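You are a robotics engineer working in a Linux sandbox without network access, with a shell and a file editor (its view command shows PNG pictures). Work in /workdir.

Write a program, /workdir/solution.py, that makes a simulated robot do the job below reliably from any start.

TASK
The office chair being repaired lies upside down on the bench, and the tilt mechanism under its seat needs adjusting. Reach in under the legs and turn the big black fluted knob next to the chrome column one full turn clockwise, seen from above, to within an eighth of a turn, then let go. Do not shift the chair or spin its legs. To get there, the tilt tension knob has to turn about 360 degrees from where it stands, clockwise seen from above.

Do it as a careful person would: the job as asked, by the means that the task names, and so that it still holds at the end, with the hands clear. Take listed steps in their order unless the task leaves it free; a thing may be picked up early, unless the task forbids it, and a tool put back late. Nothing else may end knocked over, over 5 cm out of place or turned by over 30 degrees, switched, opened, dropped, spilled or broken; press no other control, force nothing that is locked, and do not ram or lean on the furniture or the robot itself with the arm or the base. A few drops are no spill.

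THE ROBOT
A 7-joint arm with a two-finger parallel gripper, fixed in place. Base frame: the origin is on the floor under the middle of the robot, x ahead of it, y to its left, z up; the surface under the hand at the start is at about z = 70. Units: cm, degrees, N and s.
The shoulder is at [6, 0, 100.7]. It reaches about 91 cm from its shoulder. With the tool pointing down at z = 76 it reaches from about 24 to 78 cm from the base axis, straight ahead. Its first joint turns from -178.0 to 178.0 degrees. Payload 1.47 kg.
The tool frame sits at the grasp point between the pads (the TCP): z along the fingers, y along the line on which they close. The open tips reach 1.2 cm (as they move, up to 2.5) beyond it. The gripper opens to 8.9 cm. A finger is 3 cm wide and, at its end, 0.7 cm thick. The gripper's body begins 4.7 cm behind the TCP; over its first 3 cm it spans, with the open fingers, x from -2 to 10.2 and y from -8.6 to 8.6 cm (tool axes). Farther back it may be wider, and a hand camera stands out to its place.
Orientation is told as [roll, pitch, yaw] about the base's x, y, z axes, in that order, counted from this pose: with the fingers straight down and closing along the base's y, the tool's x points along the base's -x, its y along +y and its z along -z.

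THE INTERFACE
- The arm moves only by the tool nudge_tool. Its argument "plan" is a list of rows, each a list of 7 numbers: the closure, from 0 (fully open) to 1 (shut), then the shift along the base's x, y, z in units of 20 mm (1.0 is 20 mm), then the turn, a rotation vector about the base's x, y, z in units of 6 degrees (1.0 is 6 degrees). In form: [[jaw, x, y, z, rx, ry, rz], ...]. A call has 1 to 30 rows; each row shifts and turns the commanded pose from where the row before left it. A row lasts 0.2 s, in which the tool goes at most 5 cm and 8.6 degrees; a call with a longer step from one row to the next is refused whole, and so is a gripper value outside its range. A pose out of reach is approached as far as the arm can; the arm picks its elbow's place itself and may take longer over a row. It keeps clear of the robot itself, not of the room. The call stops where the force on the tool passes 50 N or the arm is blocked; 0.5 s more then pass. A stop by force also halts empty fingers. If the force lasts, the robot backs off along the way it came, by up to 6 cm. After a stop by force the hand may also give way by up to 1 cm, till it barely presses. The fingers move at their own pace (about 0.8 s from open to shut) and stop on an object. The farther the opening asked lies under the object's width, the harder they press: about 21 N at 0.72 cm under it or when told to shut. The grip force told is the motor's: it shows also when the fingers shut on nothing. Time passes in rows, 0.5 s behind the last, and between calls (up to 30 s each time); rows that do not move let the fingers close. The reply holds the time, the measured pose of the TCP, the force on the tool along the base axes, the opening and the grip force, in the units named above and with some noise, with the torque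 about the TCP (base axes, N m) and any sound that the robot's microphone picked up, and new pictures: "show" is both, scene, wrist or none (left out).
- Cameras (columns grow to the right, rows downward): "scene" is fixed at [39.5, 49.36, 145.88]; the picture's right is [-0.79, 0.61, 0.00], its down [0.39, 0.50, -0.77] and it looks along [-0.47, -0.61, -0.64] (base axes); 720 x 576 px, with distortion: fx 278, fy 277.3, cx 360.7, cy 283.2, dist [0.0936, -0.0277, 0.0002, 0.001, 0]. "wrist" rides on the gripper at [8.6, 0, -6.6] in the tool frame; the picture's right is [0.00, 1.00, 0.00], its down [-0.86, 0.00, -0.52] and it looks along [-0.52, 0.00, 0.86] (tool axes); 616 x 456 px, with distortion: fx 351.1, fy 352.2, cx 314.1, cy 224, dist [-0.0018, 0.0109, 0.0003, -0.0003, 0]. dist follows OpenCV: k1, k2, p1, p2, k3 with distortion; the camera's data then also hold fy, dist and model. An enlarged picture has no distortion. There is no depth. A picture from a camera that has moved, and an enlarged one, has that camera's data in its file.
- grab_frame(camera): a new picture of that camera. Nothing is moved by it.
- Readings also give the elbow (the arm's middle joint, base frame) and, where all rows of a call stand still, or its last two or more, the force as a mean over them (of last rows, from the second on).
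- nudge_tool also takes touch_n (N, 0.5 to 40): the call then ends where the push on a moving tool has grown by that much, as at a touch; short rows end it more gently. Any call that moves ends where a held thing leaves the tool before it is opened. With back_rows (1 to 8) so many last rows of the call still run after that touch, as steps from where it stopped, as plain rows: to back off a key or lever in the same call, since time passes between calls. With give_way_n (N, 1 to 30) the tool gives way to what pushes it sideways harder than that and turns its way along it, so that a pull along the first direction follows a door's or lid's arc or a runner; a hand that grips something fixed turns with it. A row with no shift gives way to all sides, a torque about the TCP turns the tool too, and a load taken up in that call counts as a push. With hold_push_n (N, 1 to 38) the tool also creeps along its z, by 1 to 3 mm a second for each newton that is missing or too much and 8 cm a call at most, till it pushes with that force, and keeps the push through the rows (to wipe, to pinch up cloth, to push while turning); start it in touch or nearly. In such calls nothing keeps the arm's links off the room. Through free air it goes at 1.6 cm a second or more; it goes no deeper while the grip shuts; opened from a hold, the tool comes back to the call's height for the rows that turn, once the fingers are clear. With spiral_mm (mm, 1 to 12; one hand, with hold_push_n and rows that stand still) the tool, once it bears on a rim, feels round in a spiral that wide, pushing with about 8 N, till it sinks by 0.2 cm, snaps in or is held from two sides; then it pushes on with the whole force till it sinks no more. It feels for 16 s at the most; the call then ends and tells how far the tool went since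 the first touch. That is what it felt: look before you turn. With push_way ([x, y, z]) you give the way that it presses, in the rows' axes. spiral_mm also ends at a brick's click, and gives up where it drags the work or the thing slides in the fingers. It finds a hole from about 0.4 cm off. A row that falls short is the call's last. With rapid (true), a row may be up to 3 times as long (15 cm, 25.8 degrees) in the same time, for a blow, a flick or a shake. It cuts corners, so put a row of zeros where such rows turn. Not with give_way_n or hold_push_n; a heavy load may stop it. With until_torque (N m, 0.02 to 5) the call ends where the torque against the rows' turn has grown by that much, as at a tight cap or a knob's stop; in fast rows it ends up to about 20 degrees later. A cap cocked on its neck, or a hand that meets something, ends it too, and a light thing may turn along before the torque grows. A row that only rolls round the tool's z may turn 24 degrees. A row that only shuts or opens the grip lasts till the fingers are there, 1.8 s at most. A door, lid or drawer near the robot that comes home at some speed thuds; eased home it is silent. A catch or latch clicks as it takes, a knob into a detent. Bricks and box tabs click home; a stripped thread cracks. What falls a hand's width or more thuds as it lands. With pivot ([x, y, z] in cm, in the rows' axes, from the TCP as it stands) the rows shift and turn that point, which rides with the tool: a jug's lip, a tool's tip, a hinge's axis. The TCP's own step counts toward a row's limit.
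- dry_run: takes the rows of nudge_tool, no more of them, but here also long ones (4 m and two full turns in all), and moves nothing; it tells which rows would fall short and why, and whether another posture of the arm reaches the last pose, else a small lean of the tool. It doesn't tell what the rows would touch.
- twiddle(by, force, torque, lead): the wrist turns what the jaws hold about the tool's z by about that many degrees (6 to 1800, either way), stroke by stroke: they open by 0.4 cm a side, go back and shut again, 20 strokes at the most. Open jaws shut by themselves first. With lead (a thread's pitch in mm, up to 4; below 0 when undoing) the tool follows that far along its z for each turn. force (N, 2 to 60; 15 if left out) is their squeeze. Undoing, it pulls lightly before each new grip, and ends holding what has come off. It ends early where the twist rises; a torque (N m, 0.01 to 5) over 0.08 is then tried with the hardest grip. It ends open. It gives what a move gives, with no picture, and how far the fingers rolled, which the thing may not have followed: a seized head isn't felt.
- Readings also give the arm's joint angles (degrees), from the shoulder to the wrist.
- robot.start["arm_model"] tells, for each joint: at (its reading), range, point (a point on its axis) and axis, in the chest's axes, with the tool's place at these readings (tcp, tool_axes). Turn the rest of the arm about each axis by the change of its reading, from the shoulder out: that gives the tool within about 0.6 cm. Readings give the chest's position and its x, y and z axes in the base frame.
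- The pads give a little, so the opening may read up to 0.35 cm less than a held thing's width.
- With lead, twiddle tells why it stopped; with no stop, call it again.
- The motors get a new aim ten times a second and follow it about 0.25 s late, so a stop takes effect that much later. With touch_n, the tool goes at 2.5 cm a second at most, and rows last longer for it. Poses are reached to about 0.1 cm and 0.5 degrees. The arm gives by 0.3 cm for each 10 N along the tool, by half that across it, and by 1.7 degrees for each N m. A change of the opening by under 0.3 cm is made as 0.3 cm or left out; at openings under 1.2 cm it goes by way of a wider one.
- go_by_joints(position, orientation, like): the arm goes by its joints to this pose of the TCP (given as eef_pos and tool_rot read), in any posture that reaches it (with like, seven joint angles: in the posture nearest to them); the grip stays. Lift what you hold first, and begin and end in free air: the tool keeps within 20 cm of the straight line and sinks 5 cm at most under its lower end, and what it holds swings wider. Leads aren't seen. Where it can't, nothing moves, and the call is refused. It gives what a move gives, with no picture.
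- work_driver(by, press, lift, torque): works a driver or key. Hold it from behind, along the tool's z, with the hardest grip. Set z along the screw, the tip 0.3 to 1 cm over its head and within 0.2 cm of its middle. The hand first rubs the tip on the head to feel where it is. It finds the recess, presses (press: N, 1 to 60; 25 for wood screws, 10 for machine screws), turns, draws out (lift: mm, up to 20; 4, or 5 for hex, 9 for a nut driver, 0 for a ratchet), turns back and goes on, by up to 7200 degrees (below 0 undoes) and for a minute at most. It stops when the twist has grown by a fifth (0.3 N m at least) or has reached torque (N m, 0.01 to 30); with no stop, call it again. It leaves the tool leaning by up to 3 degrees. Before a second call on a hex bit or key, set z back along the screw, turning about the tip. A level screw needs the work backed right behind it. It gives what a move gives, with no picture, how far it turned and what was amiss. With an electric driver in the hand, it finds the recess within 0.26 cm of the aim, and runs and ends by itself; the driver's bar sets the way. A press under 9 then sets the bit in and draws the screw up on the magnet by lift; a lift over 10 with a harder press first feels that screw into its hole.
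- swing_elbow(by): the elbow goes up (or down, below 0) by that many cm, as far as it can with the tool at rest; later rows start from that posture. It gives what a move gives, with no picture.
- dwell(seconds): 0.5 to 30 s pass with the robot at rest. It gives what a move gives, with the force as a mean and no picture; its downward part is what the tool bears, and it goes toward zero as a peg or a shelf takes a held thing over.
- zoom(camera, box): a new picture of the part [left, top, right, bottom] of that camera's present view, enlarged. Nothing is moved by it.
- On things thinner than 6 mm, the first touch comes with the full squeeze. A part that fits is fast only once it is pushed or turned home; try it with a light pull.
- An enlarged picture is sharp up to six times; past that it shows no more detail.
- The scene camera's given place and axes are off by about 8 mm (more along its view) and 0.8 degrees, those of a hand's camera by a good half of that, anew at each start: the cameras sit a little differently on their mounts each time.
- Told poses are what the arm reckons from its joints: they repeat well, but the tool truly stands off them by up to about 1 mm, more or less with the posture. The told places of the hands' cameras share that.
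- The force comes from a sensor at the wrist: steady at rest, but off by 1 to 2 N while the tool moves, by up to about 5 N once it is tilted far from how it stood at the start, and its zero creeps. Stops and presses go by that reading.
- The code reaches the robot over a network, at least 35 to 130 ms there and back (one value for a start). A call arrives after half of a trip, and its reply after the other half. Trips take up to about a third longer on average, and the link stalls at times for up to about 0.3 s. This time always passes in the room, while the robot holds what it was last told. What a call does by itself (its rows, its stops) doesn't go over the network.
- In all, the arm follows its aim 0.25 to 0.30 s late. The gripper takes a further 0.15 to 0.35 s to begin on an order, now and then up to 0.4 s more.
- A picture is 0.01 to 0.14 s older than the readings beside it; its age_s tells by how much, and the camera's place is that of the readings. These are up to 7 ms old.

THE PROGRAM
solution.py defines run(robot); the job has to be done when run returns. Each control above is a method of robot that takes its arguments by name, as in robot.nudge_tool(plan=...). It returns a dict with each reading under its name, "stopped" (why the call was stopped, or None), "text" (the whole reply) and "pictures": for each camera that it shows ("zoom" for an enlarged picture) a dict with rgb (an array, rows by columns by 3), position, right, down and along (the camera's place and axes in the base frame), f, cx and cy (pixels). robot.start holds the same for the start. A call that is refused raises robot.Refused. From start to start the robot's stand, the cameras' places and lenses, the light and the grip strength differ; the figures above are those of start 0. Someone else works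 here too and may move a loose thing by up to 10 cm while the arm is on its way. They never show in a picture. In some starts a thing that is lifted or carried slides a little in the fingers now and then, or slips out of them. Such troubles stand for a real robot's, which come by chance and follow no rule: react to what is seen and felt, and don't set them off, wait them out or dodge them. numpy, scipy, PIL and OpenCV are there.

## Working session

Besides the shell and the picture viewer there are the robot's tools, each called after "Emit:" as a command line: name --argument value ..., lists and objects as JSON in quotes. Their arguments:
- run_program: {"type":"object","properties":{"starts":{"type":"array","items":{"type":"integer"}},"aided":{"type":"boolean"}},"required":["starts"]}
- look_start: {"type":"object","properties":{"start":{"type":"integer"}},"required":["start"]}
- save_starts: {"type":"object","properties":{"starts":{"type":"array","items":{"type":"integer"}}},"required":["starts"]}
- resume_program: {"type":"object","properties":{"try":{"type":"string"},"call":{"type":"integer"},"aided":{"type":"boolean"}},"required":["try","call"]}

Start 0 reads:
time: 0.0
eef_pos: [4.51, -41.84, 119.18]
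tool_rot: [0.0, 0.0, 0.0]
wrist_force: [0.0, 0.0, 0.0]
moment: [0.0, 0.0, 0.0]
opening: 8.88
finger_force: 0.1
joint angles: [-92.4, -6.6, 0.3, 86.8, 0.0, 99.8, 87.9]
elbow: [5.9, -1.8, 130.38]
chest position: [-0.01, -0.0, 100.69]
chest axes: [[1.0, 0.0002, 0.0], [-0.0002, 1.0, 0.0], [0.0, 0.0, 1.0]]
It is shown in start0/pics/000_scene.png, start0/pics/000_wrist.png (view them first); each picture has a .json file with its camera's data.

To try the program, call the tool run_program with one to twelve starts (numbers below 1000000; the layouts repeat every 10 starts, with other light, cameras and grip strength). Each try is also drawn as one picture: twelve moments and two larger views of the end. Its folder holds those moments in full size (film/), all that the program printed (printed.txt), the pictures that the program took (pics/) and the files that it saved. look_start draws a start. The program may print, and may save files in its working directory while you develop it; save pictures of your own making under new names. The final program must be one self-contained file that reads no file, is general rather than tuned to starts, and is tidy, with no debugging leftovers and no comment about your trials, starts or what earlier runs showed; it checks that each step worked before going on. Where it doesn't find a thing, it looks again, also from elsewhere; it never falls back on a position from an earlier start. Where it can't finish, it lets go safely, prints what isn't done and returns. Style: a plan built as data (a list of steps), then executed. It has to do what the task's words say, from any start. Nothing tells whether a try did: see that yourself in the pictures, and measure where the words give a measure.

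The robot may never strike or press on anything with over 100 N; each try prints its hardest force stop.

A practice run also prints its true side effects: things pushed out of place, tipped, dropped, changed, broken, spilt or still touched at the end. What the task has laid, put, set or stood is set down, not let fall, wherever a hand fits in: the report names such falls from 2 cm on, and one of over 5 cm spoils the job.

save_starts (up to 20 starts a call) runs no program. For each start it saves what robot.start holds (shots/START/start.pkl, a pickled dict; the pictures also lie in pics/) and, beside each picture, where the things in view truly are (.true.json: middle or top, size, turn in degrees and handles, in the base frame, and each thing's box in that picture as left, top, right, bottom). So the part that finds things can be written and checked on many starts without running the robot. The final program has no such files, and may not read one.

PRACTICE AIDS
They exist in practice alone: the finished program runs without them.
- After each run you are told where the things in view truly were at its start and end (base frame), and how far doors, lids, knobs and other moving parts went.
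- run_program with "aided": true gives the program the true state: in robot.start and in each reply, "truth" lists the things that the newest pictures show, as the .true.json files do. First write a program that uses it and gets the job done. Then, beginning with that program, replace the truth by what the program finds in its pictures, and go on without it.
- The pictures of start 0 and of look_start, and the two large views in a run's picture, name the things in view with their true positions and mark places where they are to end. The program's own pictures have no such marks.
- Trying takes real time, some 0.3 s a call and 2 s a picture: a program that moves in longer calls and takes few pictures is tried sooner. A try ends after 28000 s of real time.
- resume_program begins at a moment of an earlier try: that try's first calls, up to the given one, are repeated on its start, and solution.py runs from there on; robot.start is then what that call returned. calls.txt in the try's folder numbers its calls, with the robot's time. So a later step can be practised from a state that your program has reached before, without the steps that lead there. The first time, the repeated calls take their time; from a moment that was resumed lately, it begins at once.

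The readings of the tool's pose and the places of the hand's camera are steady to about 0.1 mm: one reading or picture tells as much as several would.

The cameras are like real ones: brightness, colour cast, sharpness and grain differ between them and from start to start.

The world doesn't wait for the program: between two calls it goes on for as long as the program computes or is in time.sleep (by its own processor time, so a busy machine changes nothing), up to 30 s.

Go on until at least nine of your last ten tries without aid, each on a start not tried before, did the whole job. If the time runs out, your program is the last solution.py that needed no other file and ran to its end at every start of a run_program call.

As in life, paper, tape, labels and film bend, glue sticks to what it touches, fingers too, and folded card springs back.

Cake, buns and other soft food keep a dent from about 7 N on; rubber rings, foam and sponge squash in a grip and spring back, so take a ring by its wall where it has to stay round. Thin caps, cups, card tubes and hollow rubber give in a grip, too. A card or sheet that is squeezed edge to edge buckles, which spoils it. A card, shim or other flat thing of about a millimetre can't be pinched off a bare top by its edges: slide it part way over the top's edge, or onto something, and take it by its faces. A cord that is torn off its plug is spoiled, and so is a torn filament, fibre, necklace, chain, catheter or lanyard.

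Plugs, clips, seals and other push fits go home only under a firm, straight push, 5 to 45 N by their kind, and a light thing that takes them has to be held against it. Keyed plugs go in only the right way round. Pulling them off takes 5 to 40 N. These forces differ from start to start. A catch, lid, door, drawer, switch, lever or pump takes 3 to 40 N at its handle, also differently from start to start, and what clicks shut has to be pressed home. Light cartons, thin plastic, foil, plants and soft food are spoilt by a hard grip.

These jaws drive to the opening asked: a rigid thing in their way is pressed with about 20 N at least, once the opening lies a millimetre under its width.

```bash
cd /workdir; ls -laR . | head -50; cat start0/pics/*.json; nproc; python3 -V; pip list 2>/dev/null | head -50
```

```text
.:
total 16
drwxr-xr-x  4 agent agent 4096 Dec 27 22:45 .
drwxr-xr-x 22 root  root  4096 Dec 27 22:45 ..
drwxr-xr-x  2 agent agent 4096 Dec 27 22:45 pics
drwxr-xr-x  3 agent agent 4096 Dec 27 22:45 start0

./pics:
total 8
drwxr-xr-x 2 agent agent 4096 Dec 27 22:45 .
drwxr-xr-x 4 agent agent 4096 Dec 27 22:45 ..

./start0:
total 12
drwxr-xr-x 3 agent agent 4096 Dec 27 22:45 .
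drwxr-xr-x 4 agent agent 4096 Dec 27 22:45 ..
drwxr-xr-x 2 agent agent 4096 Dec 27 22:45 pics

./start0/pics:
total 924
drwxr-xr-x 2 agent agent   4096 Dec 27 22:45 .
drwxr-xr-x 3 agent agent   4096 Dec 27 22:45 ..
-rw-r--r-- 1 agent agent    272 Jan  1  1970 000_scene.json
-rw-r--r-- 1 agent agent 542358 Jan  1  1970 000_scene.png
-rw-r--r-- 1 agent agent    273 Jan  1  1970 000_wrist.json
-rw-r--r-- 1 agent agent 383486 Jan  1  1970 000_wrist.png
{"position": [39.5, 49.36, 145.88], "right": [-0.7895, 0.6138, 0.0], "down": [0.3902, 0.5019, -0.7719], "along": [-0.4738, -0.6094, -0.6358], "f": 278.0, "cx": 360.7, "cy": 283.2, "fy": 277.3, "dist": [0.0936, -0.0277, 0.0002, 0.001, 0], "model": "radial", "age_s": 0.042}{"position": [-4.15, -41.78, 125.78], "right": [-0.0007, 1.0, 0.0003], "down": [0.8552, 0.0005, 0.5183], "along": [0.5183, 0.0007, -0.8552], "f": 351.1, "cx": 314.1, "cy": 224.0, "fy": 352.2, "dist": [-0.0018, 0.0109, 0.0003, -0.0003, 0], "model": "radial", "age_s": 0.035}2
Python 3.13.15
```

View /workdir/start0/pics/000_scene.png

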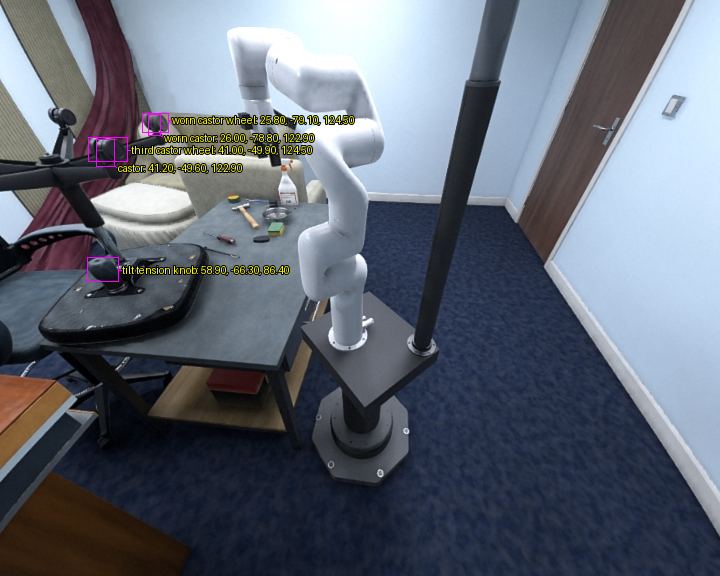

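View /workdir/start0/pics/000_wrist.png

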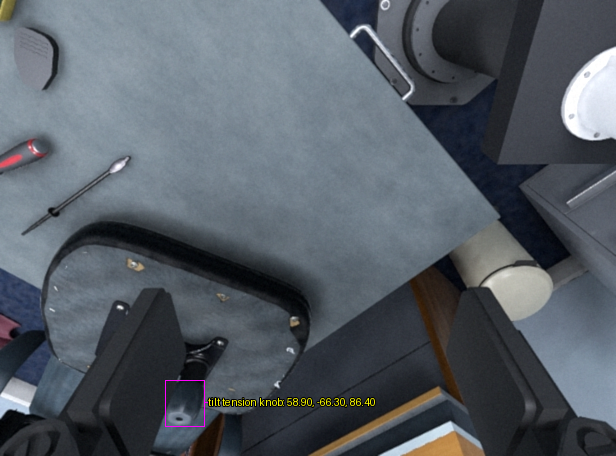

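Emit:
save_starts --starts '[0,1,2,3,4,5,6,7,8,9,10,11,12,13,14,15,16,17,18,19]'

```text
shots/0: start.pkl, pics/000_scene.true.json, pics/000_wrist.true.json
shots/1: start.pkl, pics/000_scene.true.json, pics/000_wrist.true.json
shots/2: start.pkl, pics/000_scene.true.json, pics/000_wrist.true.json
shots/3: start.pkl, pics/000_scene.true.json, pics/000_wrist.true.json
shots/4: start.pkl, pics/000_scene.true.json, pics/000_wrist.true.json
shots/5: start.pkl, pics/000_scene.true.json, pics/000_wrist.true.json
shots/6: start.pkl, pics/000_scene.true.json, pics/000_wrist.true.json
shots/7: start.pkl, pics/000_scene.true.json, pics/000_wrist.true.json
shots/8: start.pkl, pics/000_scene.true.json, pics/000_wrist.true.json
shots/9: start.pkl, pics/000_scene.true.json, pics/000_wrist.true.json
shots/10: start.pkl, pics/000_scene.true.json, pics/000_wrist.true.json
shots/11: start.pkl, pics/000_scene.true.json, pics/000_wrist.true.json
shots/12: start.pkl, pics/000_scene.true.json, pics/000_wrist.true.json
shots/13: start.pkl, pics/000_scene.true.json, pics/000_wrist.true.json
shots/14: start.pkl, pics/000_scene.true.json, pics/000_wrist.true.json
shots/15: start.pkl, pics/000_scene.true.json, pics/000_wrist.true.json
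shots/16: start.pkl, pics/000_scene.true.json, pics/000_wrist.true.json
shots/17: start.pkl, pics/000_scene.true.json, pics/000_wrist.true.json
shots/18: start.pkl, pics/000_scene.true.json, pics/000_wrist.true.json
shots/19: start.pkl, pics/000_scene.true.json, pics/000_wrist.true.json
```

```bash
cd /workdir; ls -R shots | head -40; python3 -c "
import pickle,pprint
d=pickle.load(open('shots/0/start.pkl','rb'))
for k,v in d.items():
    if k=='pictures':
        for c,p in v.items(): print(c,{a:(b if a!='rgb' else b.shape) for a,b in p.items()})
    else: print(k,v)
"; cat shots/0/pics/*.true.json; python3 -c "import cv2,scipy,numpy;print(cv2.__version__,scipy.__version__,numpy.__version__)"; python3 -c "import matplotlib, torch, sklearn"
```

```text
shots:
0
1
10
11
12
13
14
15
16
17
18
19
2
3
4
5
6
7
8
9

shots/0:
pics
start.pkl

shots/0/pics:
000_scene.json
000_scene.png
000_scene.true.json
000_wrist.json
000_wrist.png
000_wrist.true.json

shots/1:
pics
start.pkl

shots/1/pics:
000_scene.json
stopped None
text time: 0.0
eef_pos: [4.51, -41.84, 119.18]
tool_rot: [0.0, 0.0, 0.0]
wrist_force: [0.0, 0.0, 0.0]
moment: [0.0, 0.0, 0.0]
opening: 8.88
finger_force: 0.1
joint angles: [-92.4, -6.6, 0.3, 86.8, 0.0, 99.8, 87.9]
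elbow: [5.9, -1.8, 130.38]
chest position: [-0.01, -0.0, 100.69]
chest axes: [[1.0, 0.0002, 0.0], [-0.0002, 1.0, 0.0], [0.0, 0.0, 1.0]]
time 0.0
eef_pos [4.51, -41.84, 119.18]
tool_rot [0.0, 0.0, 0.0]
wrist_force [0.0, 0.0, 0.0]
moment [0.0, 0.0, 0.0]
opening 8.88
finger_force 0.1
joint angles [-92.4, -6.6, 0.3, 86.8, 0.0, 99.8, 87.9]
elbow [5.9, -1.8, 130.38]
chest position [-0.01, -0.0, 100.69]
chest axes [[1.0, 0.0002, 0.0], [-0.0002, 1.0, 0.0], [0.0, 0.0, 1.0]]
scene {'position': array([ 39.5 ,  49.36, 145.88]), 'right': array([-0.7895,  0.6138,  0.    ]), 'down': array([ 0.3902,  0.5019, -0.7719]), 'along': array([-0.4738, -0.6094, -0.6358]), 'f': 278.0, 'cx': 360.7, 'cy': 283.2, 'fy': 277.3, 'dist': array([ 0.0936, -0.0277,  0.0002,  0.001 ,  0.    ]), 'model': 'radial', 'age_s': 0.042, 'rgb': (576, 720, 3)}
wrist {'position': array([ -4.15, -41.78, 125.78]), 'right': array([-7.e-04,  1.e+00,  3.e-04]), 'down': array([8.552e-01, 5.000e-04, 5.183e-01]), 'along': array([ 5.183e-01,  7.000e-04, -8.552e-01]), 'f': 351.1, 'cx': 314.1, 'cy': 224.0, 'fy': 352.2, 'dist': array([-0.0018,  0.0109,  0.0003, -0.0003,  0.    ]), 'model': 'radial', 'age_s': 0.035, 'rgb': (456, 616, 3)}
arm_model {'at': [-92.35, -6.6, 0.27, 86.84, 0.04, 99.81, 87.9], 'range': [[-175.0, 175.0], [-116.0, 118.0], [-175.0, 175.0], [-3.0, 181.0], [-175.0, 175.0], [-95.0, 178.0], [-175.0, 175.0]], 'point': [[6.0, 0.0, 0.0], [6.0, 0.0, 0.0], [6.14, 3.37, 29.11], [5.95, -1.84, 29.71], [4.77, -34.26, 43.16], [4.77, -34.26, 43.16], [4.5, -41.85, 33.45]], 'axis': [[0.0, 0.0, 1.0], [0.9992, -0.041, 0.0], [0.0047, 0.1149, 0.9934], [0.9993, -0.0364, -0.0005], [-0.0358, -0.9849, 0.1696], [0.9993, -0.0363, 0.0001], [0.0001, 0.0008, -1.0]], 'slides': [False, False, False, False, False, False, False], 'tcp': [4.5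, -41.84, 18.47], 'tool_axes': [[-1.0, -0.0003, -0.0001], [-0.0003, 1.0, 0.0008], [0.0001, 0.0008, -1.0]]}
{"time_s": 0.0, "things": [{"name": "tilt tension knob", "centre": [58.9, -66.3, 86.4], "handles": [[58.9, -66.3, 86.5]], "moves": "turns", "axis": [0.0, 0.0, -1.0], "pivot": [58.9, -66.3, 86.0], "now": 720.0, "shut_open": [0.0, 2160.0], "box": [87, 257, 118, 281]}, {"name": "third castor wheel", "centre": [41.0, -49.9, 124.5], "moves": "turns", "axis": [0.71, -0.71, 0.0], "pivot": [41.0, -49.9, 124.5], "now": -0.0, "shut_open": [0.0, 360.0], "box": [88, 137, 127, 161]}, {"name": "castor", "centre": [41.2, -49.6, 122.9], "size": [4.5, 1.8, 7.1], "yaw": -135.0, "tilt": 0, "foot_top_z": [119.3, 126.4], "box": [96, 139, 114, 166]}, {"name": "worn castor", "centre": [26.0, -78.8, 122.9], "size": [4.5, 1.8, 7.1], "yaw": -135.0, "tilt": 0, "foot_top_z": [119.3, 126.4], "box": [148, 114, 160, 135]}, {"name": "worn castor wheel", "centre": [25.8, -79.1, 124.5], "moves": "turns", "axis": [0.71, -0.71, 0.0], "pivot": [25.8, -79.1, 124.5], "now": -0.0, "shut_open": [0.0, 360.0], "box": [142, 113, 168, 132]}]}{"time_s": 0.0, "things": [{"name": "tilt tension knob", "centre": [58.9, -66.3, 86.4], "handles": [[58.9, -66.3, 86.5]], "moves": "turns", "axis": [0.0, 0.0, -1.0], "pivot": [58.9, -66.3, 86.0], "now": 720.0, "shut_open": [0.0, 2160.0], "box": [165, 380, 204, 426]}, {"name": "third castor wheel", "centre": [41.0, -49.9, 124.5], "moves": "turns", "axis": [0.71, -0.71, 0.0], "pivot": [41.0, -49.9, 124.5], "now": -0.0, "shut_open": [0.0, 360.0]}, {"name": "castor", "centre": [41.2, -49.6, 122.9], "size": [4.5, 1.8, 7.1], "yaw": -135.0, "tilt": 0, "foot_top_z": [119.3, 126.4]}, {"name": "worn castor", "centre": [26.0, -78.8, 122.9], "size": [4.5, 1.8, 7.1], "yaw": -135.0, "tilt":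 0, "foot_top_z": [119.3, 126.4]}, {"name": "worn castor wheel", "centre": [25.8, -79.1, 124.5], "moves": "turns", "axis": [0.71, -0.71, 0.0], "pivot": [25.8, -79.1, 124.5], "now": -0.0, "shut_open": [0.0, 360.0]}]}4.12.0 1.16.1 2.3.5Traceback (most recent call last):
  File "<string>", line 1, in <module>
    import matplotlib, torch, sklearn
ModuleNotFoundError: No module named 'matplotlib'
```

```bash
cd /workdir; python3 -c "
import pickle,json,numpy as np
from PIL import Image
for s in range(20):
    d=pickle.load(open(f'shots/{s}/start.pkl','rb'))
    t=json.load(open(f'shots/{s}/pics/000_scene.true.json'))
    print(s,d['eef_pos'],d['tool_rot'],d['joint angles'],d['chest position'],d['pictures']['scene']['position'],d['pictures']['scene']['along'],d['pictures']['scene']['f'])
    for th in t['things']: print('     ',th['name'],th['centre'],th.get('now'),th.get('yaw'),th.get('box'))
for cam in ['scene','wrist']:
  for k in range(0,20,10):
    ims=[Image.open(f'shots/{s}/pics/000_{cam}.png').convert('RGB') for s in range(k,k+10)]
    w,h=ims[0].size
    M=Image.new('RGB',(w*3,h*4))
    for i,im in enumerate(ims): M.paste(im,((i%3)*w,(i//3)*h))
    M.save(f'm_{cam}_{k}.png')
"
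```

```text
0 [4.51, -41.84, 119.18] [0.0, 0.0, 0.0] [-92.4, -6.6, 0.3, 86.8, 0.0, 99.8, 87.9] [-0.01, -0.0, 100.69] [ 39.5   49.36 145.88] [-0.4738 -0.6094 -0.6358] 278.0
      tilt tension knob [58.9, -66.3, 86.4] 720.0 None [87, 257, 118, 281]
      third castor wheel [41.0, -49.9, 124.5] -0.0 None [88, 137, 127, 161]
      castor [41.2, -49.6, 122.9] None -135.0 [96, 139, 114, 166]
      worn castor [26.0, -78.8, 122.9] None -135.0 [148, 114, 160, 135]
      worn castor wheel [25.8, -79.1, 124.5] -0.0 None [142, 113, 168, 132]
1 [39.03, -3.39, 120.73] [-0.2, -0.1, -0.1] [-85.8, -40.8, 42.5, 95.9, 28.7, 113.4, 141.4] [0.0, -0.01, 100.71] [  5.59 -49.16 162.32] [ 0.5594  0.7998 -0.2176] 311.5
      tilt tension knob [83.5, 4.7, 86.4] 720.0 None [452, 438, 475, 467]
      third castor wheel [59.2, 3.7, 124.5] -0.0 None [400, 351, 427, 375]
      castor [59.2, 4.0, 122.9] None -90.0 [411, 354, 422, 371]
      worn castor [69.1, -27.4, 122.9] None -90.0 [553, 403, 586, 425]
      worn castor wheel [69.1, -27.7, 124.5] -0.0 None [550, 398, 593, 435]
2 [45.9, 5.98, 114.29] [0.0, 0.0, -0.1] [88.6, -31.9, -56.0, 99.9, -26.3, 98.3, -147.0] [0.01, -0.0, 100.72] [  5.72  64.5  161.97] [ 0.6837 -0.4796 -0.5501] 306.9
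      tilt tension knob [83.5, -0.3, 86.4] 720.0 None [374, 293, 390, 313]
      castor [59.2, -1.0, 122.9] None -90.0 [435, 228, 447, 248]
      third castor wheel [59.2, -1.3, 124.5] -0.0 None [432, 225, 454, 247]
      five-star base [85.8, -8.5, 116.8] -0.0 None [328, 190, 457, 259]
      gas lift column [85.8, -8.5, 109.0] 6.92 None [389, 216, 406, 272]
      castor [86.0, 18.1, 122.9] None -90.0 [329, 214, 339, 233]
      fourth castor wheel [86.0, 17.8, 124.5] -0.0 None [326, 211, 347, 231]
3 [4.43, -39.76, 113.27] [0.0, 0.0, 0.0] [-92.3, -14.2, 0.1, 104.5, 0.0, 89.7, 87.7] [0.0, -0.0, 100.72] [ 39.69 -50.18 161.56] [-0.2945 -0.166  -0.9411] 275.7
      tilt tension knob [58.9, -66.3, 86.4] 720.0 None [248, 405, 278, 434]
      castor [41.2, -49.6, 122.9] None -135.0 [348, 367, 368, 408]
      third castor wheel [41.0, -49.9, 124.5] -0.0 None [333, 361, 381, 412]
4 [37.8, 26.66, 111.67] [0.0, 0.0, 0.0] [40.4, -11.5, -0.4, 104.6, -0.1, 86.9, -139.9] [-0.0, -0.0, 100.71] [  5.81 -64.34 146.52] [ 0.7755  0.6306 -0.0298] 287.7
      tilt tension knob [83.5, 4.7, 86.4] 720.0 None [335, 431, 354, 457]
      castor [59.2, 4.0, 122.9] None -90.0 [288, 342, 298, 360]
      third castor wheel [59.2, 3.7, 124.5] -0.0 None [279, 340, 304, 361]
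5 [42.85, -9.2, 112.46] [-0.1, -0.1, 0.0] [-97.9, -43.8, 52.3, 106.8, 34.0, 101.3, 132.7] [-0.01, 0.01, 100.71] [ 22.32 -64.02 162.36] [ 0.3032  0.9357 -0.1803] 323.2
      tilt tension knob [83.5, -0.3, 86.4] 720.0 None [489, 487, 517, 524]
      castor [59.2, -1.0, 122.9] None -90.0 [426, 376, 436, 396]
      third castor wheel [59.2, -1.3, 124.5] -0.0 None [414, 374, 444, 400]
      worn castor [69.1, -32.4, 122.9] None -90.0 [594, 465, 622, 501]
      worn castor wheel [69.1, -32.7, 124.5] -0.0 None [574, 459, 634, 509]
      gas lift column [85.8, -8.5, 109.0] 6.92 None [524, 401, 560, 496]
      five-star base [85.8, -8.5, 116.8] -0.0 None [417, 351, 740, 522]
6 [2.2, -37.86, 119.67] [0.0, 0.1, 0.2] [-95.7, -13.6, 0.0, 92.9, -0.1, 100.6, 84.2] [0.0, -0.01, 100.7] [  5.17 -64.48 145.66] [ 0.1576  0.4995 -0.8519] 308.0
      tilt tension knob [58.9, -66.3, 86.4] 720.0 None [625, 374, 687, 417]
      third castor wheel [41.0, -49.9, 124.5] -0.0 None [631, 148, 735, 219]
      castor [41.2, -49.6, 122.9] None -135.0 [658, 159, 711, 209]
7 [29.21, 13.2, 117.89] [0.1, -0.1, 0.0] [59.1, -37.9, -16.2, 112.7, -10.2, 103.8, -136.3] [0.02, 0.01, 100.71] [  5.39  64.28 161.89] [ 0.3636 -0.6829 -0.6336] 292.3
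      tilt tension knob [83.5, 4.7, 86.4] 720.0 None [249, 279, 268, 299]
      castor [59.2, 4.0, 122.9] None -90.0 [288, 202, 296, 224]
      third castor wheel [59.2, 3.7, 124.5] -0.0 None [282, 200, 307, 221]
8 [35.88, 11.02, 114.22] [-0.1, 0.0, 0.0] [76.2, -38.7, -34.3, 113.6, -21.0, 99.3, -135.4] [0.0, 0.01, 100.7] [  5.55  64.2  162.17] [ 0.5288 -0.7684 -0.3604] 282.2
      tilt tension knob [83.5, -0.3, 86.4] 720.0 None [283, 356, 300, 376]
      castor [59.2, -1.0, 122.9] None -90.0 [330, 287, 337, 306]
      third castor wheel [59.2, -1.3, 124.5] -0.0 None [326, 286, 347, 303]
9 [43.15, -23.41, 113.22] [0.0, 0.0, 0.0] [-33.2, -6.4, 0.9, 96.8, 0.1, 89.5, 147.6] [-0.02, 0.01, 100.7] [ 22.62  49.51 145.86] [ 0.5917 -0.4604 -0.6618] 339.1
      tilt tension knob [83.5, 4.7, 86.4] 720.0 None [339, 248, 361, 275]
      worn castor [69.1, -27.4, 122.9] None -90.0 [491, 88, 509, 119]
      worn castor wheel [69.1, -27.7, 124.5] -0.0 None [487, 84, 522, 115]
      third castor wheel [59.2, 3.7, 124.5] -0.0 None [418, 127, 461, 169]
      castor [59.2, 4.0, 122.9] None -90.0 [423, 134, 445, 171]
10 [38.54, -25.64, 121.28] [0.0, 0.1, 0.0] [-38.5, -5.6, 0.2, 82.0, 0.0, 103.7, 141.7] [-0.01, -0.01, 100.68] [ 22.61  49.29 146.07] [ 0.5756 -0.6775 -0.4579] 304.3
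      tilt tension knob [58.9, -66.3, 86.4] 720.0 None [466, 282, 485, 300]
      third castor wheel [41.0, -49.9, 124.5] -0.0 None [546, 206, 557, 223]
11 [37.57, 11.14, 119.87] [0.0, 0.1, 0.0] [69.8, -28.3, -32.5, 99.1, -15.2, 104.9, -143.4] [0.01, -0.01, 100.69] [ 22.69  49.77 161.8 ] [ 0.662  -0.2148 -0.718 ] 276.3
      tilt tension knob [83.5, 4.7, 86.4] 720.0 None [417, 268, 435, 289]
      castor [59.2, 4.0, 122.9] None -90.0 [497, 220, 522, 245]
      third castor wheel [59.2, 3.7, 124.5] -0.0 None [495, 215, 532, 246]
12 [37.64, 10.88, 121.85] [0.1, 0.0, -0.1] [72.0, -26.9, -33.8, 94.1, -15.3, 108.0, -143.7] [-0.01, -0.0, 100.7] [  5.52 -49.33 145.94] [ 0.4958  0.6425 -0.5843] 315.0
      tilt tension knob [83.5, -0.3, 86.4] 720.0 None [446, 270, 468, 293]
      castor [59.2, -1.0, 122.9] None -90.0 [418, 169, 428, 189]
      third castor wheel [59.2, -1.3, 124.5] -0.0 None [404, 166, 435, 194]
13 [25.99, -38.26, 120.75] [0.0, 0.0, 0.0] [-57.4, -2.5, -4.7, 79.6, -0.2, 103.0, 117.7] [-0.0, 0.0, 100.67] [  5.66 -64.69 145.79] [ 0.6259  0.295  -0.722 ] 292.1
      tilt tension knob [58.9, -66.3, 86.4] 720.0 None [443, 298, 471, 329]
      castor [41.2, -49.6, 122.9] None -135.0 [368, 179, 384, 212]
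      third castor wheel [41.0, -49.9, 124.5] -0.0 None [353, 174, 398, 217]
      worn castor [26.0, -78.8, 122.9] None -135.0 [622, 344, 704, 403]
      worn castor wheel [25.8, -79.1, 124.5] -0.0 None [596, 334, 730, 423]
14 [28.59, 14.45, 120.43] [0.0, 0.1, -0.2] [55.4, -34.3, -12.6, 106.6, -7.3, 107.0, -137.0] [0.01, -0.0, 100.7] [  5.32  64.48 161.7 ] [ 0.3062 -0.495  -0.8131] 349.7
      tilt tension knob [83.5, 4.7, 86.4] 720.0 None [244, 172, 267, 198]
      castor [59.2, 4.0, 122.9] None -90.0 [289, 63, 301, 96]
      third castor wheel [59.2, 3.7, 124.5] -0.0 None [282, 59, 315, 92]
15 [43.5, -19.57, 112.35] [0.0, 0.0, 0.0] [-46.5, -10.2, 16.7, 101.7, 2.9, 88.2, 149.9] [0.01, -0.0, 100.7] [  5.14 -49.44 161.68] [ 0.1393  0.5312 -0.8357] 309.9
      tilt tension knob [83.5, -0.3, 86.4] 720.0 None [553, 225, 577, 249]
      worn castor wheel [69.1, -32.7, 124.5] -0.0 None [716, 228, 734, 261]
      gas lift column [85.8, -8.5, 109.0] 6.92 None [604, 148, 702, 234]
      five-star base [85.8, -8.5, 116.8] -0.0 None [590, 74, 736, 265]
16 [41.79, -19.1, 112.16] [0.0, 0.0, -0.1] [-43.0, -13.5, 12.6, 105.3, 3.0, 87.9, 149.3] [-0.01, 0.01, 100.71] [  5.64 -50.03 145.72] [ 0.612  -0.0329 -0.7902] 303.9
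      tilt tension knob [58.9, -66.3, 86.4] 720.0 None [403, 251, 429, 280]
      castor [41.2, -49.6, 122.9] None -135.0 [342, 156, 365, 191]
      third castor wheel [41.0, -49.9, 124.5] -0.0 None [323, 147, 377, 202]
17 [33.21, 27.85, 113.68] [0.0, 0.0, 0.0] [45.1, -15.6, 0.4, 105.2, 0.1, 90.5, -134.4] [-0.01, -0.02, 100.71] [  5.69  50.01 161.28] [ 0.4808  0.0111 -0.8767] 348.9
      tilt tension knob [83.5, 4.7, 86.4] 720.0 None [505, 158, 534, 187]
      castor [59.2, 4.0, 122.9] None -90.0 [637, 86, 670, 102]
      third castor wheel [59.2, 3.7, 124.5] -0.0 None [631, 77, 681, 118]
18 [41.96, -5.37, 112.78] [0.0, 0.0, 0.0] [-93.5, -48.2, 49.5, 108.3, 35.8, 104.6, 134.7] [-0.01, 0.0, 100.69] [  5.63 -49.31 162.06] [ 0.5969  0.6566 -0.461 ] 269.2
      tilt tension knob [83.5, -0.3, 86.4] 720.0 None [408, 338, 425, 357]
      castor [59.2, -1.0, 122.9] None -90.0 [380, 278, 388, 292]
      third castor wheel [59.2, -1.3, 124.5] -0.0 None [371, 276, 393, 297]
      worn castor [69.1, -32.4, 122.9] None -90.0 [491, 311, 516, 326]
      worn castor wheel [69.1, -32.7, 124.5] -0.0 None [490, 307, 521, 333]
      gas lift column [85.8, -8.5, 109.0] 6.92 None [434, 279, 457, 335]
      five-star base [85.8, -8.5, 116.8] -0.0 None [373, 251, 550, 341]
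19 [39.95, 23.33, 121.89] [0.0, 0.0, 0.0] [33.5, -5.4, 0.9, 80.7, 0.1, 104.7, -145.6] [-0.0, 0.0, 100.7] [ 22.5  -49.22 146.05] [ 0.4768  0.7389 -0.4762] 268.8
      tilt tension knob [83.5, 4.7, 86.4] 720.0 None [411, 312, 431, 334]
      castor [59.2, 4.0, 122.9] None -90.0 [365, 225, 375, 242]
      third castor wheel [59.2, 3.7, 124.5] -0.0 None [354, 222, 381, 245]
```

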